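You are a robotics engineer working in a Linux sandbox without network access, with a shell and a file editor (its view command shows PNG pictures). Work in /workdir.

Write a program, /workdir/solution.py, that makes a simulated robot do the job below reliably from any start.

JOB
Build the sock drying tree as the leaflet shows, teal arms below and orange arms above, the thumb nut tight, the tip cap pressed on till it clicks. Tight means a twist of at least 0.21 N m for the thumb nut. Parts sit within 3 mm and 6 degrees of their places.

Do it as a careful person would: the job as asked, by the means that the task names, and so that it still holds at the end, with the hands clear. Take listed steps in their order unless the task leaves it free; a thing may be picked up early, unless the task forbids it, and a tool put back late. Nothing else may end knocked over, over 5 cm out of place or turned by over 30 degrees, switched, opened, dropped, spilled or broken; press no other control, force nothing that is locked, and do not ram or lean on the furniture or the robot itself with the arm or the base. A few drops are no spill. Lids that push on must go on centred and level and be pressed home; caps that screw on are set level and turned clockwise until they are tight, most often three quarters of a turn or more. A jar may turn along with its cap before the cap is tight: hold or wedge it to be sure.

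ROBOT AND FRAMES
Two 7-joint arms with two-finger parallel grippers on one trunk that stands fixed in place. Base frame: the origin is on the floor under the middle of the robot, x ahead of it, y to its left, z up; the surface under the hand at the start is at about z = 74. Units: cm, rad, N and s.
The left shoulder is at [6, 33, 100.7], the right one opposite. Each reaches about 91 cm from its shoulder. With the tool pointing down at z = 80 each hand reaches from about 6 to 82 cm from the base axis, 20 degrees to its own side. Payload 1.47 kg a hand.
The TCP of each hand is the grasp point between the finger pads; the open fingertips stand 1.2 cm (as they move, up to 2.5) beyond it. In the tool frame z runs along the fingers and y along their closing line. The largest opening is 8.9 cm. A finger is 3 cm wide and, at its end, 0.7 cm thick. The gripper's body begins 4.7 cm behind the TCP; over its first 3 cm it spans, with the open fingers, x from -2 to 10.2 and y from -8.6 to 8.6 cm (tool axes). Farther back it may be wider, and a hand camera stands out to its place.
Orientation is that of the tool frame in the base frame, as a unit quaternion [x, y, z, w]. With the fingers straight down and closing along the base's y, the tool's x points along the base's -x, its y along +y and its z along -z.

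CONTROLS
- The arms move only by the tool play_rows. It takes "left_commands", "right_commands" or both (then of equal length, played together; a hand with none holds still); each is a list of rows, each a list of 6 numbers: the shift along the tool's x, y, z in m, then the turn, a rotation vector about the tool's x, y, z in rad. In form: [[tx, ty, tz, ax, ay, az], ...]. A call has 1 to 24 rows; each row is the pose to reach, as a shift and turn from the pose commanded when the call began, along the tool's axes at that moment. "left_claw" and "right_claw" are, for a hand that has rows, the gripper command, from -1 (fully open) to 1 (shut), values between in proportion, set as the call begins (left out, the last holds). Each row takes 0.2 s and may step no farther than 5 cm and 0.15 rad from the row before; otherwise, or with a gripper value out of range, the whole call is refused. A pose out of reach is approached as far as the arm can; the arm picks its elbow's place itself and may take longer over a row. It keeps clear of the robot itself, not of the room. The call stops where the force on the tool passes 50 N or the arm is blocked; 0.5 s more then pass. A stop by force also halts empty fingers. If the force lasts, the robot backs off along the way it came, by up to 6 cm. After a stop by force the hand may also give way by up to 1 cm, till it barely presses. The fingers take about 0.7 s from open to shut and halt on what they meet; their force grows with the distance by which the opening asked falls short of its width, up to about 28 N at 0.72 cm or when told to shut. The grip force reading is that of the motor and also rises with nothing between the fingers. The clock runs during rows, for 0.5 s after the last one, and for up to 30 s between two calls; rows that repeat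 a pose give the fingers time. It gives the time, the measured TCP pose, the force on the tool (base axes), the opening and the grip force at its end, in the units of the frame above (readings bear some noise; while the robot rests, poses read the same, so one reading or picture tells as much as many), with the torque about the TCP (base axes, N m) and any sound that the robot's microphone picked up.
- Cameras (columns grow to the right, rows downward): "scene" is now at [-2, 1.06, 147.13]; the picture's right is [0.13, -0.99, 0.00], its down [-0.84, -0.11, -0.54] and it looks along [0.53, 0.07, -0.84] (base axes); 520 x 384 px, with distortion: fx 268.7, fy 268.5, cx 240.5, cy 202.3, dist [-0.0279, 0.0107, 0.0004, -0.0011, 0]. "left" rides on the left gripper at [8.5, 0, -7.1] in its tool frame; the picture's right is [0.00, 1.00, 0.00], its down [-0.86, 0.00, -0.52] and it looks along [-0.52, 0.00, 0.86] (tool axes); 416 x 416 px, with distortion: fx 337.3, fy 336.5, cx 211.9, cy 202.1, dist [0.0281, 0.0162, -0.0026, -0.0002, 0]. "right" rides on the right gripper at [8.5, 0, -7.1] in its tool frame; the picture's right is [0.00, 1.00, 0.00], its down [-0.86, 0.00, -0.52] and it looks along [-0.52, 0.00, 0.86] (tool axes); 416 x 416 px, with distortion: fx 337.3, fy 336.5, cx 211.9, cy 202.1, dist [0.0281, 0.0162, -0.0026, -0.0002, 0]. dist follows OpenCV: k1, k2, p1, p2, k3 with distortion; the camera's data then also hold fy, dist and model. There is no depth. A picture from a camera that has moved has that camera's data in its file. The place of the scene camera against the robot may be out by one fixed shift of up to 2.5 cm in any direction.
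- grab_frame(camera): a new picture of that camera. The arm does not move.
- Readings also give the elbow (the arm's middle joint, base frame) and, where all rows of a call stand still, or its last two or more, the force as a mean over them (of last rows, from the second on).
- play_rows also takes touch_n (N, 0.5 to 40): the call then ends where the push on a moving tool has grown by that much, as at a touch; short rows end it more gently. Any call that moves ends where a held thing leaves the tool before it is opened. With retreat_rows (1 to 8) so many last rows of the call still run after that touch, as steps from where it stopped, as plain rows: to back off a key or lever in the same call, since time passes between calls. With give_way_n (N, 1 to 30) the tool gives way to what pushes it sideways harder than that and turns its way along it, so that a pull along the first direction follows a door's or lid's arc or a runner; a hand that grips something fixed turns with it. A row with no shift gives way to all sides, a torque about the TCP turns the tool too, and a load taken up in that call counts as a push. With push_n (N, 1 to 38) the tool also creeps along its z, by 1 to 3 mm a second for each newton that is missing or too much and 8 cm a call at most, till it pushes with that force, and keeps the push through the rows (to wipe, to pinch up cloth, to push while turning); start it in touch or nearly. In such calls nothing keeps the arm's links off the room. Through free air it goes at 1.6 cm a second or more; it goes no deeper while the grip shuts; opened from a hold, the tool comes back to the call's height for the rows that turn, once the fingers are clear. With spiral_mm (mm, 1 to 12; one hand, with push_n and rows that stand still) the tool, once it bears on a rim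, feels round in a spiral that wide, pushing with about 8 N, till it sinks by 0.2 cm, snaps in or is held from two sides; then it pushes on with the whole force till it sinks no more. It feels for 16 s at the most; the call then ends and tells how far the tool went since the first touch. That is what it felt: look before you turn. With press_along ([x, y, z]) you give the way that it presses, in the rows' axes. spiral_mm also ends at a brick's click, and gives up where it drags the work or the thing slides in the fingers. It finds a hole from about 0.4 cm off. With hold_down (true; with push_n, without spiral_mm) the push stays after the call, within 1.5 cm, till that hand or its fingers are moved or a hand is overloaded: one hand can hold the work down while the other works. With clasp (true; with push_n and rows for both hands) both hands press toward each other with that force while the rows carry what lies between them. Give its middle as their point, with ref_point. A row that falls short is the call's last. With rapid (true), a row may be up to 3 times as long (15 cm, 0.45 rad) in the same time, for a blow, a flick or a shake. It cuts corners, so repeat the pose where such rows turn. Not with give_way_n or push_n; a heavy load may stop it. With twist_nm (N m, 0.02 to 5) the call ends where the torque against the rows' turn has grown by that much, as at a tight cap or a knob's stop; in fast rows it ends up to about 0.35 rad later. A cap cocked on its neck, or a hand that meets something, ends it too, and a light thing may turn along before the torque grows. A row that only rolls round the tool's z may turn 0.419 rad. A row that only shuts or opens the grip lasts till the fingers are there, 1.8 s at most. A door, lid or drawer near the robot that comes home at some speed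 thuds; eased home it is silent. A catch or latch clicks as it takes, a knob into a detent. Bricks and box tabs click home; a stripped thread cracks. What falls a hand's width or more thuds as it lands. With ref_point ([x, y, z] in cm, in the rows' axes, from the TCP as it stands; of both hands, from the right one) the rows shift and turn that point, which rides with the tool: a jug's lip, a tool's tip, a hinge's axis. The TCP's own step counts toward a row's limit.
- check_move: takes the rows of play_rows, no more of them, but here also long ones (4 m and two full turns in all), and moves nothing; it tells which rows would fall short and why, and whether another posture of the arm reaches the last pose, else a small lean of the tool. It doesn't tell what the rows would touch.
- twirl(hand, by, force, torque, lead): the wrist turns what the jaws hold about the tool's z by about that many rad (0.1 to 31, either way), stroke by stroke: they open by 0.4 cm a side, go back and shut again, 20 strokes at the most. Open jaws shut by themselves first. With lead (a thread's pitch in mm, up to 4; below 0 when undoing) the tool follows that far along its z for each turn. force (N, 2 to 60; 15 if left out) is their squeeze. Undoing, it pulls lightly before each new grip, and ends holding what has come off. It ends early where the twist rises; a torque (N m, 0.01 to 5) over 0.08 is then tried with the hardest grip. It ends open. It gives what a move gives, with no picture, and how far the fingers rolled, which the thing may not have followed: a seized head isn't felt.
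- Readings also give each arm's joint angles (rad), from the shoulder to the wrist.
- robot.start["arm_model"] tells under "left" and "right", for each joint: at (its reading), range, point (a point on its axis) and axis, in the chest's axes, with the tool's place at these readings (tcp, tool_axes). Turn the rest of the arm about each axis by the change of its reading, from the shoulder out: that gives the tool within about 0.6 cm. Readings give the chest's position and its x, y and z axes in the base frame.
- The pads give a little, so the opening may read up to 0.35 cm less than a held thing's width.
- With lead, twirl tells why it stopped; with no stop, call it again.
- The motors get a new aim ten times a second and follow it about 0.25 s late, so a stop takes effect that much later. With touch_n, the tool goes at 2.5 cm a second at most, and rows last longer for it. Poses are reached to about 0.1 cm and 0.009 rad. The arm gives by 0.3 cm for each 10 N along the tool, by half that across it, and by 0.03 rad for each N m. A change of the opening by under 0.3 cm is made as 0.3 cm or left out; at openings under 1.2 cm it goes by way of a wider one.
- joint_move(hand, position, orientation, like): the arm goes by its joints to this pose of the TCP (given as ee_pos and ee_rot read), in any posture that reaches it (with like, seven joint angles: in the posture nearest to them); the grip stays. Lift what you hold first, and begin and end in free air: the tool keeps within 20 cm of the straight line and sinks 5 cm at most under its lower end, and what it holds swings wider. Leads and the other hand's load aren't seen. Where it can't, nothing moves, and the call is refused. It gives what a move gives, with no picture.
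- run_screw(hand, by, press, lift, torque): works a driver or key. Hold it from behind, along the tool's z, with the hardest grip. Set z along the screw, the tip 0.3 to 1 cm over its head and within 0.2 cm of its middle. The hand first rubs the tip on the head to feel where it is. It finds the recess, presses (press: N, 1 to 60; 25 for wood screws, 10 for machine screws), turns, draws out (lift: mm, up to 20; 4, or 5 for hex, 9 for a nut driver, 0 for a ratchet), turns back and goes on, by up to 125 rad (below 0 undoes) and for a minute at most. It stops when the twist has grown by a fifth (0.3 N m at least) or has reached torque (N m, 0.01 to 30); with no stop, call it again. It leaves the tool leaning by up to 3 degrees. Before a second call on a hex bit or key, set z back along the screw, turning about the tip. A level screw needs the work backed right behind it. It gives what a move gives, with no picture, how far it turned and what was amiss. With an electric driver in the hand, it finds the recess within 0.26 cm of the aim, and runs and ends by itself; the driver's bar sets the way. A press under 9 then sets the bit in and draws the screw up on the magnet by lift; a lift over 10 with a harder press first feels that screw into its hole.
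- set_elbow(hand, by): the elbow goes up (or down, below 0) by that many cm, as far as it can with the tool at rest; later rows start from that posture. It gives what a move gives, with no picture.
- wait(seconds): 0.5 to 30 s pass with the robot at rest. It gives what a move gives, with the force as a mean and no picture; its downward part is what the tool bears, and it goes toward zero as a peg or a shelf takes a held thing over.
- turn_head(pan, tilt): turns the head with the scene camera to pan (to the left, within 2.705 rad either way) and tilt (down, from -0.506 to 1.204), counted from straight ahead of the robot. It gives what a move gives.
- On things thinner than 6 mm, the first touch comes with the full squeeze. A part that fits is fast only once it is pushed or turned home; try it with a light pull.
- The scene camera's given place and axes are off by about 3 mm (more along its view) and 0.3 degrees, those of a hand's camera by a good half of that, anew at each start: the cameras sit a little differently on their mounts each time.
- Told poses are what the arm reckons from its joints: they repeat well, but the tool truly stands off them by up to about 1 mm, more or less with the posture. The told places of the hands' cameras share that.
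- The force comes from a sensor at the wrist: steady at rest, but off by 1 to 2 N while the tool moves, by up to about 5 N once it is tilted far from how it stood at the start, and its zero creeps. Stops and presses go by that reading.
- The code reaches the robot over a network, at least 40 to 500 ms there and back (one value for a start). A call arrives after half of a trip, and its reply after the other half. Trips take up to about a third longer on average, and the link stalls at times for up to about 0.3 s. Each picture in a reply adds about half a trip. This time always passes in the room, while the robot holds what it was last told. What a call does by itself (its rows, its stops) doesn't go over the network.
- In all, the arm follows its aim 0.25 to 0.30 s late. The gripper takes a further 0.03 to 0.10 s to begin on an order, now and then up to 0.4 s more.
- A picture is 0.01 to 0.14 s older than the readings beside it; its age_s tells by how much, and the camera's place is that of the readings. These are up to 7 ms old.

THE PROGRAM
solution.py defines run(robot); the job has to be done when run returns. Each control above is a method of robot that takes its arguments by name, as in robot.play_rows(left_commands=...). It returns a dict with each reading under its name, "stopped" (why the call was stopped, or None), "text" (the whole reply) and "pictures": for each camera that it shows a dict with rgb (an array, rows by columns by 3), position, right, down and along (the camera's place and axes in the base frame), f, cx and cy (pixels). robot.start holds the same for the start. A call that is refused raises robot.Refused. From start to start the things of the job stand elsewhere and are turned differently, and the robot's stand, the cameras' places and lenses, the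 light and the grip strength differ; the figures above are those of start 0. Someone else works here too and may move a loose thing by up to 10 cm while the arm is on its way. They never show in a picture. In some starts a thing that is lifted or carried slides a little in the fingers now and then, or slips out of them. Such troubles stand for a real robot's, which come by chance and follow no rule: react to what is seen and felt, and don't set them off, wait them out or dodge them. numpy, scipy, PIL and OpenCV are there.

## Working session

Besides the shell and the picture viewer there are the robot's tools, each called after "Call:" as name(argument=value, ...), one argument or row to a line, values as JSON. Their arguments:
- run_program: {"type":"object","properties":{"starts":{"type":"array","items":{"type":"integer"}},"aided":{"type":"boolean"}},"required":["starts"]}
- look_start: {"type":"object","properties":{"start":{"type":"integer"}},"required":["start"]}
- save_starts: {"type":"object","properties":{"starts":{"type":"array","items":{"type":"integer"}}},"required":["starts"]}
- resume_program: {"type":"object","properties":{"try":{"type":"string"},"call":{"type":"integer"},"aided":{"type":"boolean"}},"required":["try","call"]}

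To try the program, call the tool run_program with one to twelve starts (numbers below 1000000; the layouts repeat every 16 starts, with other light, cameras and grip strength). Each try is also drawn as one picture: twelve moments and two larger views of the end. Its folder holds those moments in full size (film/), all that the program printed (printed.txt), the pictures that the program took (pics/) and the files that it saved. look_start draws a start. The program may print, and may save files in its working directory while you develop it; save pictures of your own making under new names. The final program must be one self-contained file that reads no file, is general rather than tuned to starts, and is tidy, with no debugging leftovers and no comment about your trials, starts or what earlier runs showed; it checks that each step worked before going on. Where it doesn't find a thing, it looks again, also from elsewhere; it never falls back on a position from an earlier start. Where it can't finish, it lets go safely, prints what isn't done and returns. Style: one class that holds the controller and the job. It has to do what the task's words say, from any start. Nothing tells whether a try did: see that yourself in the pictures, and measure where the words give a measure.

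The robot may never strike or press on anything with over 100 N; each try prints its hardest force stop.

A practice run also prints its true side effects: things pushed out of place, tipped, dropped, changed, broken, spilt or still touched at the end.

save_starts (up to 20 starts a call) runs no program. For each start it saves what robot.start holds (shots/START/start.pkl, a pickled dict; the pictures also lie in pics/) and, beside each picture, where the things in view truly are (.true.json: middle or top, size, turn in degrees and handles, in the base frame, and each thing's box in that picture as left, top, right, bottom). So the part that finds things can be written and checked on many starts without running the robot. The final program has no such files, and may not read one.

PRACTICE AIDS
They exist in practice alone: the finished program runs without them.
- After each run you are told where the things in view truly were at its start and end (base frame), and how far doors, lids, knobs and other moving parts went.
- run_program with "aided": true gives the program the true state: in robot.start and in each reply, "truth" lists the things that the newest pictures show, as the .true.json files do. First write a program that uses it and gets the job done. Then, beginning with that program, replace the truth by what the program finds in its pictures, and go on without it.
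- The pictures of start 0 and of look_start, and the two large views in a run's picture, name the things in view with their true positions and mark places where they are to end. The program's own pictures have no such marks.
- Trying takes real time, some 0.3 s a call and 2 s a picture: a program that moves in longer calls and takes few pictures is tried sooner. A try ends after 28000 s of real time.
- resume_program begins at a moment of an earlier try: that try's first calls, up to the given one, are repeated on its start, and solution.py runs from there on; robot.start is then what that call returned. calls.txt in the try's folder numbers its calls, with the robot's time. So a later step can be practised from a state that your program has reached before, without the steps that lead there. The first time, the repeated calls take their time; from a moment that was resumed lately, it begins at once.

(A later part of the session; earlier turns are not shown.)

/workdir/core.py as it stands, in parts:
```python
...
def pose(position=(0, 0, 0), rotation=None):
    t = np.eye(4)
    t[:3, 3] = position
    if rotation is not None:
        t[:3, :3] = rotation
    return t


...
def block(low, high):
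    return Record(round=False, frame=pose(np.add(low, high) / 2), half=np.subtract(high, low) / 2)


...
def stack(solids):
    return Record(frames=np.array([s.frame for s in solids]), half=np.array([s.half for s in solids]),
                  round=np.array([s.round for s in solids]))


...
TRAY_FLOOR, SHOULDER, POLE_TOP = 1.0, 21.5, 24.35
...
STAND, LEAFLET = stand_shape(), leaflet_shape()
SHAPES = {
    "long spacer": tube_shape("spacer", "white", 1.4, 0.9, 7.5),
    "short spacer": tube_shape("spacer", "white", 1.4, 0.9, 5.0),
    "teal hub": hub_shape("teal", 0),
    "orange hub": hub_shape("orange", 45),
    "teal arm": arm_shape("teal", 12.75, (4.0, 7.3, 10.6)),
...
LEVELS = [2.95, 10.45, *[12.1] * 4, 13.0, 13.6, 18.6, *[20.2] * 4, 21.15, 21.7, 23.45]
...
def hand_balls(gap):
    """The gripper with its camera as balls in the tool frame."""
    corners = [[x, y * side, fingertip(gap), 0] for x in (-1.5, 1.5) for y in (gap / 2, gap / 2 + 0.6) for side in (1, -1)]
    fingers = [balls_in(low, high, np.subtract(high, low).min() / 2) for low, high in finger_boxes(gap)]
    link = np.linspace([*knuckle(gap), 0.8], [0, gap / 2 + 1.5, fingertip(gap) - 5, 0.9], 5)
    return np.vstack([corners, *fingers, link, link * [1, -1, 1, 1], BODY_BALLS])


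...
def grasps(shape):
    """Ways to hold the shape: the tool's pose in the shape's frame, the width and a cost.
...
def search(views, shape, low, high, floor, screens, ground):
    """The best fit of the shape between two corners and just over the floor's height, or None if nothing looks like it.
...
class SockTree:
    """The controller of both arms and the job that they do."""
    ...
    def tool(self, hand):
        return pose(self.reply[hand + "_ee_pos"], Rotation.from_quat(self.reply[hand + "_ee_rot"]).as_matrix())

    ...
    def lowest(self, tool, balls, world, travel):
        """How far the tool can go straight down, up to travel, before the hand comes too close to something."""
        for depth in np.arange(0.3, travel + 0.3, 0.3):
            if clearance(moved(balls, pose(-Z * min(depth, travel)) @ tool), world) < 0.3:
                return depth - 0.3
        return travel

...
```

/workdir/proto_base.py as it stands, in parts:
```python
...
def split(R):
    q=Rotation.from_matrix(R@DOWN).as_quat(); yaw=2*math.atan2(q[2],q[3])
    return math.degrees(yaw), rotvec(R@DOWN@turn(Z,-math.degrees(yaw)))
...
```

Call:
run_program(
  starts=[169,165,125,172,173,174,175,185],
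)

```text
start 169: the program ran to its end; ended at 1484 s after 822 calls; force stops 0; side effects: none; picture: runs/061_start169/film.png
truly, at the start (base frame, cm): long spacer middle [67.3, -9.2, 77.7], turned 179.0 degrees; teal hub middle [59.5, 40.4, 76.0], turned -5.0 degrees; teal clip arm middle [37.8, 28.3, 77.5], turned 111.0 degrees; teal clip arm middle [47.6, 41.1, 76.9], turned 148.0 degrees; teal clip arm middle [65.4, 43.8, 75.7], turned 90.0 degrees; teal clip arm middle [50.8, 28.3, 77.5], turned 90.0 degrees; lock disc middle [59.3, 27.7, 76.3], turned -90.0 degrees; short spacer middle [62.9, 11.9, 77.7], turned -99.0 degrees; orange hub middle [61.4, -28.5, 76.0], turned 8.0 degrees; orange clip arm middle [37.3, -20.3, 77.5], turned -90.0 degrees; orange clip arm middle [41.8, -20.3, 77.5], turned -90.0 degrees; orange clip arm middle [48.6, -28.0, 76.9], turned 170.0 degrees; orange clip arm middle [60.9, -39.7, 75.7], turned 5.0 degrees; lock disc middle [59.3, -21.3, 76.3], turned -90.0 degrees; thumb nut middle [35.6, -1.1, 75.9], turned 120.0 degrees; yellow tip cap middle [40.7, -11.1, 76.2], turned -76.0 degrees
truly, at the end (base frame, cm): long spacer middle [49.8, 3.3, 81.9], turned -25.0 degrees; teal hub middle [49.8, 3.3, 86.5], turned 0.0 degrees; teal clip arm middle [49.9, -4.8, 86.4], turned -90.0 degrees; teal clip arm middle [49.8, 11.4, 86.4], turned 90.0 degrees; teal clip arm middle [41.7, 3.2, 86.4], turned -179.0 degrees; teal clip arm middle [57.9, 3.2, 86.4], turned -1.0 degrees; lock disc middle [49.8, 3.4, 96.6], turned -102.0 degrees; short spacer middle [49.8, 3.3, 91.3], turned 126.0 degrees; orange hub middle [49.8, 3.2, 94.6], turned 180.0 degrees; orange clip arm middle [54.3, -1.5, 94.5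], turned -46.0 degrees; orange clip arm middle [45.2, -1.4, 94.5], turned -134.0 degrees; orange clip arm middle [45.1, 7.9, 94.5], turned 135.0 degrees; orange clip arm middle [54.5, 7.8, 94.5], turned 44.0 degrees; lock disc middle [49.8, 3.2, 88.5], turned 59.0 degrees; thumb nut middle [49.8, 3.2, 97.6], turned -48.0 degrees; yellow tip cap middle [49.8, 3.2, 99.7], turned -151.0 degrees
The tree is built.
 real 2232 cpu 171 twist 0.27

start 165: the program ran to its end; ended at 1516 s after 817 calls; force stops 0; side effects: none; picture: runs/061_start165/film.png
truly, at the start (base frame, cm): long spacer middle [62.4, 14.0, 78.9], turned -177.0 degrees; teal hub middle [60.6, 36.2, 76.0], turned 23.0 degrees; teal clip arm middle [37.3, 23.3, 77.5], turned 90.0 degrees; teal clip arm middle [47.8, 39.0, 76.6], turned 72.0 degrees; teal clip arm middle [46.3, 23.3, 77.5], turned 90.0 degrees; teal clip arm middle [50.8, 23.3, 77.5], turned 90.0 degrees; lock disc middle [59.3, 22.7, 76.3], turned -90.0 degrees; short spacer middle [68.7, 4.9, 75.4], turned 96.0 degrees; orange hub middle [60.5, -43.5, 75.4], turned 175.0 degrees; orange clip arm middle [37.3, -25.3, 77.5], turned -90.0 degrees; orange clip arm middle [46.7, -36.2, 76.9], turned -87.0 degrees; orange clip arm middle [46.7, -21.2, 77.2], turned -74.0 degrees; orange clip arm middle [52.0, -31.2, 77.4], turned -75.0 degrees; lock disc middle [59.3, -26.3, 76.3], turned -90.0 degrees; thumb nut middle [35.5, 7.3, 75.9], turned 17.0 degrees; yellow tip cap middle [37.3, -6.6, 76.2], turned 69.0 degrees
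truly, at the end (base frame, cm): long spacer middle [49.7, -1.7, 81.9], turned -70.0 degrees; teal hub middle [49.7, -1.7, 86.5], turned 91.0 degrees; teal clip arm middle [49.6, 6.4, 86.5], turned 90.0 degrees; teal clip arm middle [41.6, -1.8, 86.4], turned -179.0 degrees; teal clip arm middle [49.8, -9.8, 86.4], turned -90.0 degrees; teal clip arm middle [57.8, -1.7, 86.4], turned 0.0 degrees; lock disc middle [49.8, -1.7, 96.6], turned -87.0 degrees; short spacer middle [49.7, -1.7, 91.3], turned -51.0 degrees; orange hub middle [49.7, -1.8, 94.6], turned 1.0 degrees; orange clip arm middle [45.1, 2.9, 94.5], turned 135.0 degrees; orange clip arm middle [54.4, -6.3, 94.5], turned -44.0 degrees; orange clip arm middle [45.1, -6.4, 94.5], turned -135.0 degrees; orange clip arm middle [54.3, 2.9, 94.5], turned 45.0 degrees; lock disc middle [49.6, -1.7, 88.5], turned 59.0 degrees; thumb nut middle [49.7, -1.7, 97.6], turned 87.0 degrees; yellow tip cap middle [49.7, -1.7, 99.7], turned 86.0 degrees
The tree is built.
 real 2325 cpu 188 twist 0.27

start 125: the program ran to its end; ended at 1721 s after 840 calls; force stops 0; side effects: none; picture: runs/061_start125/film.png
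truly, at the start (base frame, cm): long spacer middle [57.6, 4.6, 75.4], turned 91.0 degrees; teal hub middle [51.2, 33.1, 75.7], turned 129.0 degrees; teal clip arm middle [27.3, 18.3, 77.5], turned 90.0 degrees; teal clip arm middle [31.8, 18.3, 77.5], turned 90.0 degrees; teal clip arm middle [38.0, 27.9, 77.3], turned 89.0 degrees; teal clip arm middle [40.8, 18.3, 77.5], turned 90.0 degrees; lock disc middle [49.3, 17.7, 76.3], turned -90.0 degrees; short spacer middle [57.8, -4.0, 75.4], turned -94.0 degrees; orange hub middle [56.8, -42.3, 75.4], turned 100.0 degrees; orange clip arm middle [45.4, -48.7, 75.7], turned -133.0 degrees; orange clip arm middle [27.0, -30.3, 77.5], turned -67.0 degrees; orange clip arm middle [31.5, -38.2, 76.9], turned -176.0 degrees; orange clip arm middle [40.3, -35.1, 77.5], turned 102.0 degrees; lock disc middle [49.3, -31.3, 76.3], turned -90.0 degrees; thumb nut middle [39.6, -19.2, 75.9], turned 65.0 degrees; yellow tip cap middle [44.7, -22.6, 76.2], turned -178.0 degrees
truly, at the end (base frame, cm): long spacer middle [39.7, -6.7, 81.9], turned -99.0 degrees; teal hub middle [39.8, -6.7, 86.5], turned -180.0 degrees; teal clip arm middle [31.7, -6.8, 86.4], turned -180.0 degrees; teal clip arm middle [39.8, 1.3, 86.4], turned 90.0 degrees; teal clip arm middle [39.8, -14.8, 86.4], turned -90.0 degrees; teal clip arm middle [47.9, -6.7, 86.4], turned 0.0 degrees; lock disc middle [39.9, -6.7, 88.5], turned 14.0 degrees; short spacer middle [39.8, -6.7, 91.3], turned 133.0 degrees; orange hub middle [39.8, -6.7, 94.6], turned -180.0 degrees; orange clip arm middle [44.4, -2.1, 94.5], turned 45.0 degrees; orange clip arm middle [44.5, -11.4, 94.5], turned -45.0 degrees; orange clip arm middle [35.1, -2.1, 94.5], turned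 135.0 degrees; orange clip arm middle [35.2, -11.4, 94.5], turned -135.0 degrees; lock disc middle [39.8, -6.8, 96.6], turned -99.0 degrees; thumb nut middle [39.8, -6.7, 97.6], turned -164.0 degrees; yellow tip cap middle [39.8, -6.7, 99.7], turned 122.0 degrees
The tree is built.
 real 2997 cpu 263 twist 0.27

start 172: the program ran to its end; ended at 1831 s after 857 calls; force stops 0; side effects: none; picture: runs/061_start172/film.png
truly, at the start (base frame, cm): long spacer middle [60.7, 22.3, 77.7], turned -52.0 degrees; teal hub middle [60.6, 47.3, 75.5], turned 26.0 degrees; teal clip arm middle [31.3, 38.3, 77.5], turned -87.0 degrees; teal clip arm middle [36.8, 33.3, 77.5], turned 90.0 degrees; teal clip arm middle [41.3, 33.3, 77.5], turned 90.0 degrees; teal clip arm middle [46.0, 43.3, 76.9], turned -164.0 degrees; lock disc middle [54.3, 32.7, 76.3], turned -90.0 degrees; short spacer middle [57.5, -5.9, 77.7], turned 103.0 degrees; orange hub middle [44.9, -28.2, 76.0], turned -130.0 degrees; orange clip arm middle [36.6, -28.4, 76.9], turned 107.0 degrees; orange clip arm middle [31.7, -22.7, 77.3], turned -91.0 degrees; orange clip arm middle [48.0, -18.4, 75.7], turned -90.0 degrees; orange clip arm middle [61.9, -25.6, 75.7], turned -41.0 degrees; lock disc middle [54.3, -16.3, 76.3], turned -90.0 degrees; thumb nut middle [47.5, -7.0, 75.9], turned -60.0 degrees; yellow tip cap middle [39.6, -5.3, 76.2], turned 161.0 degrees
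truly, at the end (base frame, cm): long spacer middle [44.9, 8.2, 81.9], turned 60.0 degrees; teal hub middle [44.9, 8.2, 86.5], turned 1.0 degrees; teal clip arm middle [36.8, 8.2, 86.4], turned 180.0 degrees; teal clip arm middle [44.8, 16.3, 86.4], turned 90.0 degrees; teal clip arm middle [52.9, 8.3, 86.4], turned 1.0 degrees; teal clip arm middle [44.9, 0.1, 86.4], turned -90.0 degrees; lock disc middle [44.8, 8.1, 96.6], turned 169.0 degrees; short spacer middle [44.8, 8.3, 91.3], turned 133.0 degrees; orange hub middle [44.8, 8.3, 94.6], turned -1.0 degrees; orange clip arm middle [40.1, 3.7, 94.5], turned -136.0 degrees; orange clip arm middle [49.5, 3.6, 94.5], turned -45.0 degrees; orange clip arm middle [40.2, 12.9, 94.5], turned 135.0 degrees; orange clip arm middle [49.4, 12.9, 94.5], turned 46.0 degrees; lock disc middle [44.8, 8.3, 88.5], turned -77.0 degrees; thumb nut middle [44.8, 8.2, 97.6], turned 132.0 degrees; yellow tip cap middle [44.8, 8.2, 99.7], turned 148.0 degrees
   slow travel False 28 [ 40. -42. 112.]
   slow travel False 26 [ 37. -49. 112.]
 2822/322 unstick hand=right joints=[1.04 -0.57 -0.5 1.98 -0.26 1.67 -1.74] at=[37.45 -23.53 114.16]
   slow travel True 5 [ 40. -42. 112.]
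The tree is built.
 real 2832 cpu 327 twist 0.30

start 173: the program ran to its end; ended at 1621 s after 871 calls; force stops 0; side effects: none; picture: runs/061_start173/film.png
truly, at the start (base frame, cm): long spacer middle [57.6, 4.6, 75.4], turned 91.0 degrees; teal hub middle [51.2, 33.0, 75.7], turned 129.0 degrees; teal clip arm middle [27.3, 18.3, 77.5], turned 90.0 degrees; teal clip arm middle [31.8, 18.3, 77.5], turned 90.0 degrees; teal clip arm middle [38.0, 27.9, 77.3], turned 89.0 degrees; teal clip arm middle [40.8, 18.3, 77.5], turned 90.0 degrees; lock disc middle [49.3, 17.7, 76.3], turned -90.0 degrees; short spacer middle [57.8, -4.0, 75.4], turned -94.0 degrees; orange hub middle [56.7, -42.3, 75.4], turned 100.0 degrees; orange clip arm middle [45.4, -48.7, 75.7], turned -133.0 degrees; orange clip arm middle [26.9, -30.3, 77.5], turned -68.0 degrees; orange clip arm middle [31.5, -38.2, 76.9], turned -176.0 degrees; orange clip arm middle [40.3, -35.1, 77.5], turned 102.0 degrees; lock disc middle [49.3, -31.3, 76.3], turned -90.0 degrees; thumb nut middle [39.6, -19.2, 75.9], turned 64.0 degrees; yellow tip cap middle [44.7, -22.6, 76.2], turned -179.0 degrees
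truly, at the end (base frame, cm): long spacer middle [39.7, -6.8, 81.9], turned -95.0 degrees; teal hub middle [39.7, -6.7, 86.5], turned -180.0 degrees; teal clip arm middle [31.7, -6.7, 86.4], turned 180.0 degrees; teal clip arm middle [39.8, 1.3, 86.4], turned 90.0 degrees; teal clip arm middle [39.7, -14.8, 86.4], turned -90.0 degrees; teal clip arm middle [47.8, -6.8, 86.4], turned 0.0 degrees; lock disc middle [39.8, -6.8, 88.5], turned 11.0 degrees; short spacer middle [39.7, -6.8, 91.3], turned 133.0 degrees; orange hub middle [39.8, -6.8, 94.6], turned -179.0 degrees; orange clip arm middle [44.4, -2.1, 94.5], turned 46.0 degrees; orange clip arm middle [44.5, -11.4, 94.5], turned -44.0 degrees; orange clip arm middle [35.1, -2.2, 94.5], turned 136.0 degrees; orange clip arm middle [35.2, -11.5, 94.5], turned -134.0 degrees; lock disc middle [39.8, -6.8, 96.6], turned -9.0 degrees; thumb nut middle [39.8, -6.8, 97.6], turned -160.0 degrees; yellow tip cap middle [39.8, -6.8, 99.7], turned -152.0 degrees
The tree is built.
 real 2587 cpu 280 twist 0.28

start 174: the program ran to its end; ended at 1623 s after 868 calls; force stops 0; side effects: none; picture: runs/061_start174/film.png
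truly, at the start (base frame, cm): long spacer middle [60.7, 11.2, 77.7], turned 154.0 degrees; teal hub middle [46.8, 49.3, 75.5], turned 173.0 degrees; teal clip arm middle [32.3, 33.3, 77.5], turned 90.0 degrees; teal clip arm middle [36.8, 33.3, 77.5], turned 90.0 degrees; teal clip arm middle [44.4, 37.1, 77.3], turned 133.0 degrees; teal clip arm middle [59.6, 49.7, 75.7], turned 97.0 degrees; lock disc middle [54.3, 32.7, 76.3], turned -90.0 degrees; short spacer middle [61.2, 3.5, 76.5], turned -137.0 degrees; orange hub middle [58.3, -30.1, 76.0], turned 70.0 degrees; orange clip arm middle [46.2, -31.6, 75.7], turned -13.0 degrees; orange clip arm middle [36.8, -15.3, 77.5], turned -90.0 degrees; orange clip arm middle [61.9, -13.5, 75.7], turned -94.0 degrees; orange clip arm middle [45.1, -16.6, 77.5], turned 80.0 degrees; lock disc middle [54.3, -16.3, 76.3], turned -90.0 degrees; thumb nut middle [35.6, 22.7, 75.9], turned 8.0 degrees; yellow tip cap middle [39.0, -3.5, 76.2], turned 37.0 degrees
truly, at the end (base frame, cm): long spacer middle [44.7, 8.1, 81.9], turned -82.0 degrees; teal hub middle [44.7, 8.2, 86.5], turned 1.0 degrees; teal clip arm middle [44.6, 16.2, 86.5], turned 91.0 degrees; teal clip arm middle [52.7, 8.2, 86.4], turned 0.0 degrees; teal clip arm middle [44.8, 0.1, 86.4], turned -89.0 degrees; teal clip arm middle [36.6, 8.1, 86.4], turned -180.0 degrees; lock disc middle [44.8, 8.2, 96.6], turned -100.0 degrees; short spacer middle [44.6, 8.2, 91.3], turned 97.0 degrees; orange hub middle [44.7, 8.1, 94.6], turned -90.0 degrees; orange clip arm middle [40.1, 12.8, 94.5], turned 135.0 degrees; orange clip arm middle [49.3, 3.5, 94.5], turned -46.0 degrees; orange clip arm middle [49.4, 12.8, 94.5], turned 45.0 degrees; orange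 clip arm middle [40.1, 3.5, 94.5], turned -135.0 degrees; lock disc middle [44.7, 8.1, 88.5], turned 60.0 degrees; thumb nut middle [44.7, 8.2, 97.6], turned -116.0 degrees; yellow tip cap middle [44.7, 8.2, 99.7], turned -8.0 degrees
   slow travel False 29 [ 40. -42. 112.]
   slow travel False 29 [ 37. -49. 112.]
 2408/260 unstick hand=right joints=[1.01 -0.1 -0.26 1.54 -0.02 1.69 -0.5] at=[38.01 -4.07 117.61]
   DRIFT right 865 22 1.6 1.7 0.7 [ 0.68 -0.36 -0.65  1.5  -0.23  1.93 -2.11] [ 0.82 -0.4  -0.72  1.49 -0.28  1.94 -2.06]
 2412/260 follow ended left=6 joints=[0.82 -0.4 -0.72 1.49 -0.28 1.94 -2.06] tight=False why=None at=[39.98 -41.98 123.99]
   slow travel True 5 [ 40. -42. 112.]
The tree is built.
 real 2421 cpu 265 twist 0.28

start 175: the program ran to its end; ended at 1469 s after 769 calls; force stops 0; side effects: none; picture: runs/061_start175/film.png
truly, at the start (base frame, cm): long spacer middle [59.3, 26.9, 77.7], turned 41.0 degrees; teal hub middle [53.2, 31.3, 76.0], turned 0.0 degrees; teal clip arm middle [27.3, 23.3, 77.5], turned 90.0 degrees; teal clip arm middle [31.1, 32.3, 76.9], turned 5.0 degrees; teal clip arm middle [36.3, 23.3, 77.5], turned 90.0 degrees; teal clip arm middle [40.8, 23.3, 77.5], turned 90.0 degrees; lock disc middle [49.3, 22.7, 76.3], turned -90.0 degrees; short spacer middle [51.1, 1.0, 77.7], turned -177.0 degrees; orange hub middle [57.5, -33.5, 74.8], turned -97.0 degrees; orange clip arm middle [27.3, -25.3, 77.5], turned -90.0 degrees; orange clip arm middle [40.2, -34.6, 76.9], turned -167.0 degrees; orange clip arm middle [47.1, -42.6, 75.7], turned -11.0 degrees; orange clip arm middle [40.8, -25.3, 77.5], turned -90.0 degrees; lock disc middle [49.3, -26.3, 76.3], turned -90.0 degrees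; thumb nut middle [37.5, -16.6, 75.9], turned 23.0 degrees; yellow tip cap middle [24.9, 3.8, 76.2], turned -94.0 degrees
truly, at the end (base frame, cm): long spacer middle [39.9, -1.8, 81.9], turned 128.0 degrees; teal hub middle [39.8, -1.7, 86.5], turned 90.0 degrees; teal clip arm middle [31.8, -1.8, 86.4], turned -180.0 degrees; teal clip arm middle [39.9, -9.8, 86.4], turned -90.0 degrees; teal clip arm middle [39.8, 6.3, 86.4], turned 90.0 degrees; teal clip arm middle [47.9, -1.7, 86.4], turned 0.0 degrees; lock disc middle [39.8, -1.8, 88.5], turned 15.0 degrees; short spacer middle [39.9, -1.8, 91.3], turned 18.0 degrees; orange hub middle [39.8, -1.8, 94.6], turned 1.0 degrees; orange clip arm middle [44.5, -6.4, 94.5], turned -44.0 degrees; orange clip arm middle [35.2, -6.5, 94.5], turned -134.0 degrees; orange clip arm middle [35.1, 2.9, 94.5], turned 136.0 degrees; orange clip arm middle [44.4, 2.9, 94.5], turned 46.0 degrees; lock disc middle [39.8, -1.8, 96.6], turned -25.0 degrees; thumb nut middle [39.8, -1.8, 97.6], turned 142.0 degrees; yellow tip cap middle [39.8, -1.8, 99.7], turned -126.0 degrees
The tree is built.
 real 2467 cpu 265 twist 0.26

start 185: the program ran to its end; ended at 1659 s after 811 calls; force stops 0; side effects: none; picture: runs/061_start185/film.png
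truly, at the start (base frame, cm): long spacer middle [67.3, -9.2, 77.7], turned 179.0 degrees; teal hub middle [59.5, 40.4, 76.0], turned -5.0 degrees; teal clip arm middle [37.8, 28.3, 77.5], turned 111.0 degrees; teal clip arm middle [47.6, 41.1, 76.9], turned 148.0 degrees; teal clip arm middle [65.4, 43.8, 75.7], turned 90.0 degrees; teal clip arm middle [50.8, 28.3, 77.5], turned 90.0 degrees; lock disc middle [59.3, 27.7, 76.3], turned -90.0 degrees; short spacer middle [62.9, 11.9, 77.7], turned -99.0 degrees; orange hub middle [61.4, -28.5, 76.0], turned 8.0 degrees; orange clip arm middle [37.3, -20.3, 77.5], turned -90.0 degrees; orange clip arm middle [41.8, -20.3, 77.5], turned -90.0 degrees; orange clip arm middle [48.6, -28.0, 76.9], turned 170.0 degrees; orange clip arm middle [60.9, -39.7, 75.7], turned 5.0 degrees; lock disc middle [59.3, -21.3, 76.3], turned -90.0 degrees; thumb nut middle [35.6, -1.1, 75.9], turned 120.0 degrees; yellow tip cap middle [40.7, -11.1, 76.2], turned -76.0 degrees
truly, at the end (base frame, cm): long spacer middle [49.8, 3.2, 81.9], turned -25.0 degrees; teal hub middle [49.8, 3.2, 86.5], turned 0.0 degrees; teal clip arm middle [49.7, -4.9, 86.4], turned -90.0 degrees; teal clip arm middle [49.8, 11.3, 86.4], turned 90.0 degrees; teal clip arm middle [41.7, 3.2, 86.4], turned 180.0 degrees; teal clip arm middle [57.9, 3.1, 86.4], turned 0.0 degrees; lock disc middle [49.9, 3.2, 88.5], turned -77.0 degrees; short spacer middle [49.8, 3.3, 91.3], turned 126.0 degrees; orange hub middle [49.8, 3.3, 94.6], turned -180.0 degrees; orange clip arm middle [54.4, -1.4, 94.5], turned -45.0 degrees; orange clip arm middle [45.2, -1.4, 94.5], turned -135.0 degrees; orange clip arm middle [45.1, 7.9, 94.5], turned 135.0 degrees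; orange clip arm middle [54.4, 7.9, 94.5], turned 45.0 degrees; lock disc middle [49.8, 3.3, 96.6], turned -25.0 degrees; thumb nut middle [49.8, 3.2, 97.6], turned 114.0 degrees; yellow tip cap middle [49.8, 3.2, 99.7], turned -2.0 degrees
The tree is built.
 real 2626 cpu 175 twist 0.27
```

```bash
cd /workdir; rm -rf src_bak15; cp -r src src_bak15; for r in 169 165 125 172 173 174 175 185; do echo "== $r"; grep -E "STOP|LEAN|dropped|true up|no hold|thud|barred|unstick" runs/061_start$r/log.txt | grep -v "touch_n" | cut -c1-260; grep -E " hold |leave" runs/061_start$r/log.txt | cut -d' ' -f3-9 | paste -sd' '; done; grep -h "STOP" runs/061_start*/log.txt | grep touch_n | sed 's/stopped in row//; s/the commanded pose.*one//' | cut -c1-230 | head -30
```

```text
== 169
   heard: thud 95
hold force=[-0.7 -0.7 11.9] got=[-0.01 -0.06 -2.09] leave force=[-0.6 0 11.8] got=[0.01 0.04 0] hold force=[-0.4 1 11.2] got=[-0.04 -0.09 -2.09] leave force=[-0.5 0.8 11.3] got=[0 -0.01 0]
== 165
   heard: thud 96
hold force=[-2 -3.9 12.1] got=[-0.11 -0.05 -2.16] leave force=[-1.9 -3.3 12] got=[0.01 0.03 0] hold force=[-0.9 1.8 12.5] got=[-0.02 0.09 -2.13] leave force=[0 -0.2 11.5] got=[0 -0.01 0]
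== 125
hold force=[-1.1 -1.2 10.2] got=[-0.07 -0.02 -1.78] leave force=[-0.5 -0.4 9.7] got=[0 0.05 0] hold force=[-0.6 -1.3 9.5] got=[0.01 -0.01 -1.78] leave force=[-0.9 -0.8 9.5] got=[0 0.01 0]
== 172
 982/158 dropped name=short spacer at=[57.43 -5.85 84.94]
  STOP 835 play_rows  ['push_n', 'give_way_n'] [40.27, 42.06, 111.98] [-1.1, -0.2, 0.0] [44.7, 8.27, 103.17] [-1.9, -0.7, 28.1]
hold force=[-0.8 -1 10.3] got=[-0.02 0.13 -2.18] leave force=[-0.9 -0.5 10] got=[-0.01 0.01 0] hold force=[0.1 0.5 12.4] got=[-0.01 -0.02 -2.13] leave force=[0 0.4 12.5] got=[0 0 0]
== 173
hold force=[0.5 0.3 12] got=[-0.03 -0.01 -1.81] leave force=[-0.6 0.2 12.5] got=[-0.05 0 -0.01] hold force=[-0.6 0.5 10.1] got=[-0.03 0.02 -1.81] leave force=[0.5 0.8 11.7] got=[-0.01 0 0]
== 174
 402/56 dropped name=short spacer at=[40.02 41.94 111.91]
  STOP 846 play_rows  ['push_n', 'give_way_n'] [39.97, 42.0, 112.01] [-0.2, 0.8, -0.3] [44.67, 8.18, 103.17] [-1.1, 0.0, 26.9]
hold force=[0.4 2.5 10.2] got=[-0.01 0.06 -2.14] leave force=[-0.5 0.5 11.2] got=[-0.03 -0.02 0.02] hold force=[0.2 1.6 9.7] got=[-0.02 -0.01 -2.13] leave force=[0.3 1.3 9.8] got=[-0.01 -0.01 0]
== 175
hold force=[-0.7 -1.2 10.1] got=[-0.09 0.02 -2.11] leave force=[-0.8 -1.1 10.2] got=[0 0.02 0] hold force=[-1.4 0.4 10.8] got=[0.01 0.02 -2.07] leave force=[-1.2 0.1 10.6] got=[0.01 -0.01 0]
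== 185
   heard: thud 94
 655/85 dropped name=teal arm at=[51.95 31.31 86.1]
  STOP 795 play_rows  ['push_n', 'give_way_n'] [39.96, 42.01, 112.05] [-0.2, -0.2, 0.0] [49.7, 3.09, 103.18] [-0.6, -1.6, 27.8]
hold force=[1.7 0.1 11.1] got=[-0.07 -0.02 -1.84] leave force=[1.1 -0.3 11.5] got=[-0.04 -0.02 -0.01] hold force=[0.8 -2.1 11.7] got=[0.08 0.03 -2.18] leave force=[1.2 -1.7 11.6] got=[0 0.02 0]
  STOP 126 play_rows  18 (left hand): the force on the tool changed by as much as was asked; the commanded pose now l ['touch_n'] [40.01, -6.88, 99.5] [-0.6, 0.0, 0.2] [39.98, -41.97, 112.01] [0.0, 0.2, 0.1]
  STOP 127 play_rows  3 (left hand): the force on the tool changed by as much as was asked; the commanded pose now li ['touch_n'] [40.0, -6.88, 99.45] [-0.4, -0.2, -0.5] [39.98, -41.97, 112.0] [0.2, 0.1, 0.2]
  STOP 157 play_rows  8 (right hand): the force on the tool changed by as much as was asked; the commanded pose now l ['touch_n'] [40.0, 41.98, 111.99] [-0.3, -0.5, -0.1] [47.86, -39.79, 78.41] [-0.1, -0.1, 0.1]
  STOP 180 play_rows  8 (right hand): the force on the tool changed by as much as was asked; the commanded pose now l ['touch_n'] [40.0, 41.98, 111.99] [-0.3, -0.6, 0.2] [35.88, 18.25, 78.02] [0.7, 0.1, 0.1]
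  STOP 203 play_rows  7 (right hand): the force on the tool changed by as much as was asked; the commanded pose now l ['touch_n'] [40.0, 41.98, 111.99] [-0.3, -0.4, -0.1] [43.68, -31.77, 77.84] [0.2, 0.3, 0.2]
  STOP 347 play_rows  8 (left hand): the force on the tool changed by as much as was asked; the commanded pose now li ['touch_n'] [45.83, 28.26, 79.02] [-0.2, -0.4, 0.2] [40.0, -42.01, 111.98] [0.3, -0.2, -0.2]
  STOP 458 play_rows  18 (right hand): the force on the tool changed by as much as was asked; the commanded pose now  ['touch_n'] [39.94, 42.02, 111.95] [-0.2, -0.5, 0.0] [39.82, -6.82, 98.67] [0.3, -0.3, -0.3]
  STOP 500 play_rows  8 (left hand): the force on the tool changed by as much as was asked; the commanded pose now li ['touch_n'] [45.06, -11.75, 98.35] [0.0, -0.6, 0.9] [40.0, -42.0, 112.01] [0.7, -0.1, -0.2]
  STOP 537 play_rows  9 (right hand): the force on the tool changed by as much as was asked; the commanded pose now l ['touch_n'] [40.03, 41.97, 111.95] [-0.2, -0.6, 0.1] [32.48, -13.99, 97.96] [0.5, -0.1, 0.0]
  STOP 709 play_rows  9 (right hand): the force on the tool changed by as much as was asked; the commanded pose now l ['touch_n'] [39.81, -6.6, 100.45] [0.5, -0.3, -0.1] [44.64, -10.6, 78.6] [0.3, -1.2, -1.6]
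  STOP 767 play_rows  10 (right hand): the force on the tool changed by as much as was asked; the commanded pose now  ['touch_n'] [39.81, -6.62, 99.73] [0.6, -0.1, -0.1] [44.7, -10.59, 78.6] [0.5, -1.4, -1.9]
  STOP 827 play_rows  8 (right hand): the force on the tool changed by as much as was asked; the commanded pose now l ['touch_n'] [39.71, 42.02, 112.01] [0.5, -0.3, -0.1] [39.68, -6.7, 103.32] [0.2, -0.3, 0.4]
  STOP 152 play_rows  8 (right hand): the force on the tool changed by as much as was asked; the commanded pose now l ['touch_n'] [39.98, 41.99, 111.94] [-0.2, -0.1, 0.0] [41.47, -16.48, 78.66] [0.1, -0.4, 1.0]
  STOP 175 play_rows  8 (right hand): the force on the tool changed by as much as was asked; the commanded pose now l ['touch_n'] [39.98, 41.99, 111.94] [0.1, -0.2, -0.2] [41.66, 23.29, 78.01] [-0.1, 0.0, 0.8]
  STOP 209 play_rows  9 (left hand): the force on the tool changed by as much as was asked; the commanded pose now li ['touch_n'] [57.25, -1.73, 89.87] [0.8, -0.1, 0.1] [40.04, -42.02, 111.98] [-0.1, -0.7, 0.1]
  STOP 375 play_rows  18 (left hand): the force on the tool changed by as much as was asked; the commanded pose now l ['touch_n'] [48.86, -0.86, 100.38] [0.8, -0.3, -0.4] [40.02, -42.0, 111.97] [0.0, -0.4, 0.4]
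  STOP 404 play_rows  18 (right hand): the force on the tool changed by as much as was asked; the commanded pose now  ['touch_n'] [39.98, 42.01, 111.99] [-0.1, -0.4, 0.1] [49.8, -1.74, 98.8] [0.0, -0.8, 0.0]
  STOP 636 play_rows  4 (left hand): the force on the tool changed by as much as was asked; the commanded pose now li ['touch_n'] [49.52, -1.74, 100.49] [1.2, -0.3, -0.6] [40.0, -41.96, 111.96] [-0.3, -0.2, 0.3]
  STOP 646 play_rows  10 (right hand): the force on the tool changed by as much as was asked; the commanded pose now  ['touch_n'] [49.68, -1.78, 100.54] [0.1, -0.1, 0.2] [54.21, -6.38, 79.14] [-1.1, -2.6, 0.2]
  STOP 736 play_rows  10 (left hand): the force on the tool changed by as much as was asked; the commanded pose now l ['touch_n'] [54.15, 3.05, 79.17] [-0.4, 0.4, 1.1] [49.65, -1.67, 99.83] [-0.3, 0.3, 0.5]
  STOP 802 play_rows  9 (left hand): the force on the tool changed by as much as was asked; the commanded pose now li ['touch_n'] [49.65, -1.77, 103.33] [0.1, 0.0, 1.3] [39.67, -41.89, 111.98] [-0.1, 0.0, 0.6]
  STOP 119 play_rows  18 (left hand): the force on the tool changed by as much as was asked; the commanded pose now l ['touch_n'] [49.8, 3.12, 98.57] [-0.2, 1.0, -0.1] [40.02, -42.0, 112.02] [-0.6, 0.2, -0.1]
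  STOP 144 play_rows  8 (left hand): the force on the tool changed by as much as was asked; the commanded pose now li ['touch_n'] [45.83, 28.09, 80.3] [-0.2, 0.8, 0.7] [40.02, -42.0, 112.02] [0.0, 0.1, 0.0]
  STOP 167 play_rows  8 (right hand): the force on the tool changed by as much as was asked; the commanded pose now l ['touch_n'] [39.96, 42.01, 112.05] [-0.1, 0.6, 0.6] [37.88, 16.16, 77.87] [-0.1, 0.2, 0.5]
  STOP 366 play_rows  18 (left hand): the force on the tool changed by as much as was asked; the commanded pose now l ['touch_n'] [49.92, 3.13, 101.63] [-0.8, 0.9, 0.5] [40.0, -41.99, 112.01] [-0.2, 0.1, 0.1]
  STOP 645 play_rows  10 (right hand): the force on the tool changed by as much as was asked; the commanded pose now  ['touch_n'] [49.77, 3.13, 100.42] [0.2, 0.7, 0.9] [54.38, -1.52, 79.13] [-0.1, 0.7, 0.9]
  STOP 729 play_rows  10 (right hand): the force on the tool changed by as much as was asked; the commanded pose now  ['touch_n'] [49.78, 3.14, 99.71] [0.1, 0.9, 0.7] [54.34, -1.55, 79.13] [-0.5, 0.3, 0.9]
  STOP 804 play_rows  7 (right hand): the force on the tool changed by as much as was asked; the commanded pose now l ['touch_n'] [40.36, 42.1, 111.9] [-0.1, 0.5, 1.3] [49.79, 3.2, 103.32] [-0.7, 0.2, 1.1]
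  STOP 124 play_rows  18 (left hand): the force on the tool changed by as much as was asked; the commanded pose now l ['touch_n'] [44.84, 8.17, 98.36] [-0.2, -0.4, -0.5] [40.0, -42.03, 112.02] [-0.2, 0.0, 0.3]
  STOP 152 play_rows  8 (right hand): the force on the tool changed by as much as was asked; the commanded pose now l ['touch_n'] [40.01, 42.03, 112.03] [-0.5, -0.4, -0.2] [32.81, -6.62, 77.89] [-0.4, 0.2, 0.2]
```

```bash
cd /workdir && python3 - <<'EOF'
import glob,re
D={0:22.2,1:14.7,6:12.15,7:11.55,8:6.55,13:4.0}
for f in sorted(glob.glob('runs/061_*/log.txt')+glob.glob('runs/058_*/log.txt')):
    n=0; out={}; tilt=None
    for l in open(f):
        if l.startswith('=='): n=int(l.split()[1])
        m=re.search(r'pick .*tilt=(\d+)',l)
        if m: tilt=m.group(1)
        m=re.search(r'touch caught=\S+ depth=(\S+)',l)
        if m and n in D: out[n]=f'{D[n]-float(m.group(1)):4.1f}({tilt:>2})'
        if 'thud' in l: out[n]=out.get(n,'')+'T'
    print(f[5:17],'  '.join(f'{k}:{v}' for k,v in out.items()))
EOF
grep -B8 -A3 "thud" runs/061_start169/log.txt | cut -c1-200
```

```text
058_start125 0: 0.0(60)  1: 7.2( 0)  2:T  6: 5.0( 0)  7: 0.0(75)  8: 0.0( 0)  13: 0.0( 0)
058_start138 0: 9.3( 0)  1: 6.9(15)  6: 5.2( 0)  7: 0.0(75)  8: 0.0( 0)  13: 0.0( 0)
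058_start140 0: 9.3( 0)T  1: 7.5( 0)  6: 5.2( 0)  7: 1.1( 0)  8: 0.0( 0)  13: 0.0( 0)
058_start146 0: 9.3( 0)T  1: 7.2( 0)  6: 5.2( 0)  7: 1.1( 0)  8: 0.0( 0)  13: 0.0( 0)
058_start148 0: 9.3( 0)T  1: 6.3( 0)  6: 5.2( 0)  7: 1.1( 0)  8: 0.0( 0)  13: 0.0( 0)
058_start151 0: 9.3( 0)  1: 7.5( 0)  6: 5.6( 0)  7: 1.1(15)  8: 0.0( 0)  13: 0.0( 0)
058_start158 0: 9.3( 0)T  1: 7.2( 0)  4:T  6: 5.6( 0)  7: 1.1( 0)  8: 0.0( 0)  12:T  13: 0.0( 0)
058_start216 0: 9.3( 0)T  1: 7.2( 0)  6: 5.2( 0)  7: 0.0(75)  8: 0.0( 0)  11:T  13: 0.0( 0)
061_start125 0: 0.0(60)  1: 6.3( 0)  6: 5.2( 0)  7: 0.0(75)  8: 0.0( 0)  13: 0.0( 0)
061_start165 0: 9.3( 0)T  1: 7.2( 0)  6: 5.6( 0)  7: 0.0(90)  8: 0.0( 0)  13: 0.0( 0)
061_start169 0: 9.3( 0)T  1: 7.2( 0)  6: 5.2( 0)  7: 1.1( 0)  8: 0.0( 0)  13: 0.0( 0)
061_start172 0: 9.3( 0)  1: 7.5( 0)  6: 5.6( 0)  7: 2.6( 0)  8: 0.0( 0)  13: 0.0( 0)
061_start173 0: 0.0(60)  1: 7.2( 0)  6: 5.0( 0)  7: 0.0(75)  8: 0.0( 0)  13: 0.0( 0)
061_start174 0: 9.3( 0)  1: 7.8(15)  6: 5.0( 0)  7: 0.0(30)  8: 0.0( 0)  13: 0.0( 0)
061_start175 0: 9.3( 0)  1: 7.2( 0)  6: 5.6( 0)  7: 1.1( 0)  8: 0.0( 0)  13: 0.0( 0)
061_start185 0: 9.3( 0)T  1: 7.2( 0)  6: 5.6( 0)  7: 1.1( 0)  8: 0.0( 0)  13: 0.0( 0)
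 243/50 pick name=long spacer hand=right at=[67.26 -9.19 77.65] grasp=[0 0 4.03] tilt=0 cost=0.43
 258/51 grip views=1 match=0.95 count=82 change=[0.03 0.1 -0.04 0.29 0.3 0]
 258/51 stand match=0.92 count=256 shift=[-0.02 -0.01 0.01]
 264/51 touch caught=4.15 depth=12.90 first=4.21
 275/51 sink got=[0.05 -0.01 -13.01] force=[-0.1 0.1 -0.3]
   heard: thud 95
 279/51 stand match=0.90 count=361 shift=[0.01 0.01 -0.03]
 280/51 confirm step=[0.02 -0.04 -0.09 -0.16 0.11 0] match=0.97 count=76 filled=1.04 outline=0.97
    long spacer [49.78  3.23 81.81] yaw 150.0 tilt 0.2 | truth None
```

```bash
cd /workdir && cat t44.py | head -60; cat > t101.py <<'EOF'
from core import *
w=stack(STAND.solids+[block([-50,-50,-5],[50,50,0])])
for name,k in (('long spacer',0),('teal hub',1),('lock disc',6)):
    sh=SHAPES[name]; ent=pose(Z*(POLE_TOP+sh.height/2+.8)); desc=POLE_TOP+.8-LEVELS[k]; out={}
    for g in grasps(sh):
        if g.rough or abs(g.tool[1,1]-1)>1e-3: continue
        lean=round(math.degrees(math.atan2(-g.tool[0,2],-g.tool[2,2])))
        if abs(lean)>60: continue
        fall=desc-SockTree.lowest(None,ent@g.tool,hand_balls(g.width+.5),w,desc)
        out.setdefault(lean,[]).append((round(g.cost,2),round(fall,1)))
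    print(name)
    for l,v in sorted(out.items()): print(' ',l,[(float(a),float(b)) for a,b in sorted(v)[:9]])
EOF
python3 t101.py
```

```text
from t30 import *
class Sim(SockTree):
    def route(s,h,g): return next(s.routes(h,s.aim[h],s.joints(h),g),None)
    def play(s,h,poses,gap=None,**o):
        for t in poses:
            q=s.solve(h,t,s.joints(h))
            if q is None: print('short'); return False
            put(s,h,t,gap,q)
        return True
    def note(s,tag,**k): print('  ',tag,k)
class Rb:
    Refused=KeyError
    def joint_move(_,hand,position,like,orientation):
        put(s,hand,pose(position,Rotation.from_quat(orientation).as_matrix()),None,np.array(like)); print('  joint_move',np.array(like)); return s.reply
def sim(run,k):
    global s
    s=state(run,k); s.__class__=Sim; s.robot=Rb(); s.reply['stopped']=None; return s
if __name__=='__main__':
  s=sim('032_start54',15); print(np.array(s.model['right']['range']).T)
  for h in SIDE: put(s,h,home(h),WIDEST)
  for n in range(132,137):
    v=loadview(f'runs/032_start54/{n}_right.pkl'); s.reply['right_finger_gap']=WIDEST if n>133 else 3
    print(n,v.tool[:3,3],v.tool[:3,2],s.travel('right',v.tool),s.joints('right'),s.easy_posture('right',v.tool))
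  t=time.time(); print(s.travel('right',home('right')),time.time()-t,s.joints('right'))
  print(clearance(moved(s.load_balls('right'),s.aim['right']),s.world('right')))
  for n in range(137,149):
    v=loadview(glob.glob(f'runs/032_start54/{n}_*.pkl')[0]); print(n,v.hand,v.tool[:3,3],v.tool[:3,2])
long spacer
  -60 [(2.5, 0.0), (2.67, 0.0), (2.74, 0.0), (2.8, 0.0), (2.91, 0.0), (2.97, 0.0), (3.0, 0.0), (3.04, 0.0), (3.21, 0.0)]
  -45 [(2.0, 0.0), (2.17, 0.0), (2.24, 0.0), (2.3, 0.0), (2.41, 0.0), (2.47, 0.0), (2.5, 0.0), (2.54, 0.0), (2.71, 0.0)]
  -30 [(1.5, 5.1), (1.67, 4.8), (1.74, 5.7), (1.8, 7.8), (1.91, 4.8), (1.97, 7.5), (2.0, 4.2), (2.04, 8.4), (2.21, 7.5)]
  -15 [(1.0, 9.3), (1.17, 8.7), (1.24, 9.0), (1.3, 12.0), (1.41, 8.7), (1.47, 11.7), (1.5, 8.4), (1.54, 11.7), (1.71, 11.4)]
  0 [(0.5, 9.3), (0.67, 9.0), (0.8, 12.0), (0.97, 11.7), (1.0, 8.7), (1.3, 11.4), (1.5, 8.4), (1.8, 11.4), (3.33, 8.4)]
  15 [(1.0, 9.3), (1.17, 8.7), (1.24, 9.0), (1.3, 12.0), (1.41, 8.7), (1.47, 11.7), (1.5, 8.4), (1.54, 12.0), (1.71, 11.7)]
  30 [(1.5, 6.0), (1.67, 5.4), (1.74, 8.7), (1.8, 8.7), (1.91, 8.1), (1.97, 8.1), (2.0, 3.3), (2.04, 11.4), (2.21, 10.8)]
  45 [(2.0, 4.5), (2.17, 4.5), (2.24, 4.2), (2.3, 7.5), (2.41, 3.9), (2.47, 7.2), (2.5, 4.2), (2.54, 6.9), (2.71, 6.6)]
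  60 [(2.5, 0.0), (2.67, 0.0), (2.74, 0.0), (2.8, 0.0), (2.91, 0.0), (2.97, 0.0), (3.0, 0.0), (3.04, 0.0), (3.21, 0.0)]
teal hub
  -60 [(2.5, 0.0), (2.67, 0.0), (2.74, 0.0), (2.91, 0.0), (3.0, 0.0), (3.24, 0.0), (3.5, 0.0), (3.74, 0.0), (5.33, 0.0)]
  -45 [(2.0, 0.0), (2.17, 0.0), (2.24, 0.0), (2.41, 0.0), (2.5, 0.0), (2.74, 0.0), (3.0, 0.0), (3.24, 0.0), (4.83, 0.0)]
  -30 [(1.5, 3.6), (1.67, 3.3), (1.74, 4.5), (1.91, 3.9), (2.0, 3.0), (2.24, 3.0), (2.5, 2.7), (2.74, 2.7), (4.33, 2.4)]
  -15 [(1.0, 7.8), (1.17, 7.5), (1.24, 7.8), (1.41, 7.2), (1.5, 7.2), (1.74, 7.2), (2.0, 6.9), (2.24, 6.9), (3.83, 6.6)]
  0 [(0.5, 7.8), (0.67, 7.5), (1.0, 7.2), (1.5, 7.2), (3.33, 6.9)]
  15 [(1.0, 7.8), (1.17, 7.5), (1.24, 7.8), (1.41, 7.5), (1.5, 7.2), (1.74, 7.2), (2.0, 6.9), (2.24, 6.9), (3.83, 6.6)]
  30 [(1.5, 6.6), (1.67, 4.2), (1.74, 7.2), (1.91, 6.9), (2.0, 3.6), (2.24, 6.6), (2.5, 3.3), (2.74, 6.3), (4.33, 1.5)]
  45 [(2.0, 3.0), (2.17, 3.0), (2.24, 2.4), (2.41, 2.4), (2.5, 2.7), (2.74, 2.1), (3.0, 2.4), (3.24, 2.1), (4.83, 2.1)]
  60 [(2.5, 0.0), (2.67, 0.0), (2.74, 0.0), (2.91, 0.0), (3.0, 0.0), (3.24, 0.0), (3.5, 0.0), (3.74, 0.0), (5.33, 0.0)]
lock disc
  -60 [(2.5, 0.0), (2.67, 0.0), (2.74, 0.0), (2.91, 0.0), (3.0, 0.0), (3.24, 0.0), (3.5, 0.0), (3.74, 0.0), (5.33, 0.0)]
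  -45 [(2.0, 0.0), (2.17, 0.0), (2.24, 0.0), (2.41, 0.0), (2.5, 0.0), (2.74, 0.0), (3.0, 0.0), (3.24, 0.0), (4.83, 0.0)]
  -30 [(1.5, 1.7), (1.67, 1.4), (1.74, 2.6), (1.91, 2.0), (2.0, 0.8), (2.24, 0.8), (2.5, 0.5), (2.74, 0.5), (4.33, 0.2)]
  -15 [(1.0, 5.6), (1.17, 5.3), (1.24, 5.6), (1.41, 5.3), (1.5, 5.0), (1.74, 5.0), (2.0, 4.7), (2.24, 4.7), (3.83, 4.7)]
  0 [(0.5, 5.9), (0.67, 5.6), (1.0, 5.3), (1.5, 5.0), (3.33, 4.7)]
  15 [(1.0, 5.6), (1.17, 5.3), (1.24, 5.6), (1.41, 5.3), (1.5, 5.0), (1.74, 5.0), (2.0, 4.7), (2.24, 4.7), (3.83, 4.7)]
  30 [(1.5, 4.7), (1.67, 2.0), (1.74, 5.0), (1.91, 4.7), (2.0, 1.7), (2.24, 4.4), (2.5, 1.1), (2.74, 4.1), (4.33, 0.0)]
  45 [(2.0, 1.1), (2.17, 0.8), (2.24, 0.5), (2.41, 0.2), (2.5, 0.5), (2.74, 0.0), (3.0, 0.5), (3.24, 0.0), (4.83, 0.0)]
  60 [(2.5, 0.0), (2.67, 0.0), (2.74, 0.0), (2.91, 0.0), (3.0, 0.0), (3.24, 0.0), (3.5, 0.0), (3.74, 0.0), (5.33, 0.0)]
```

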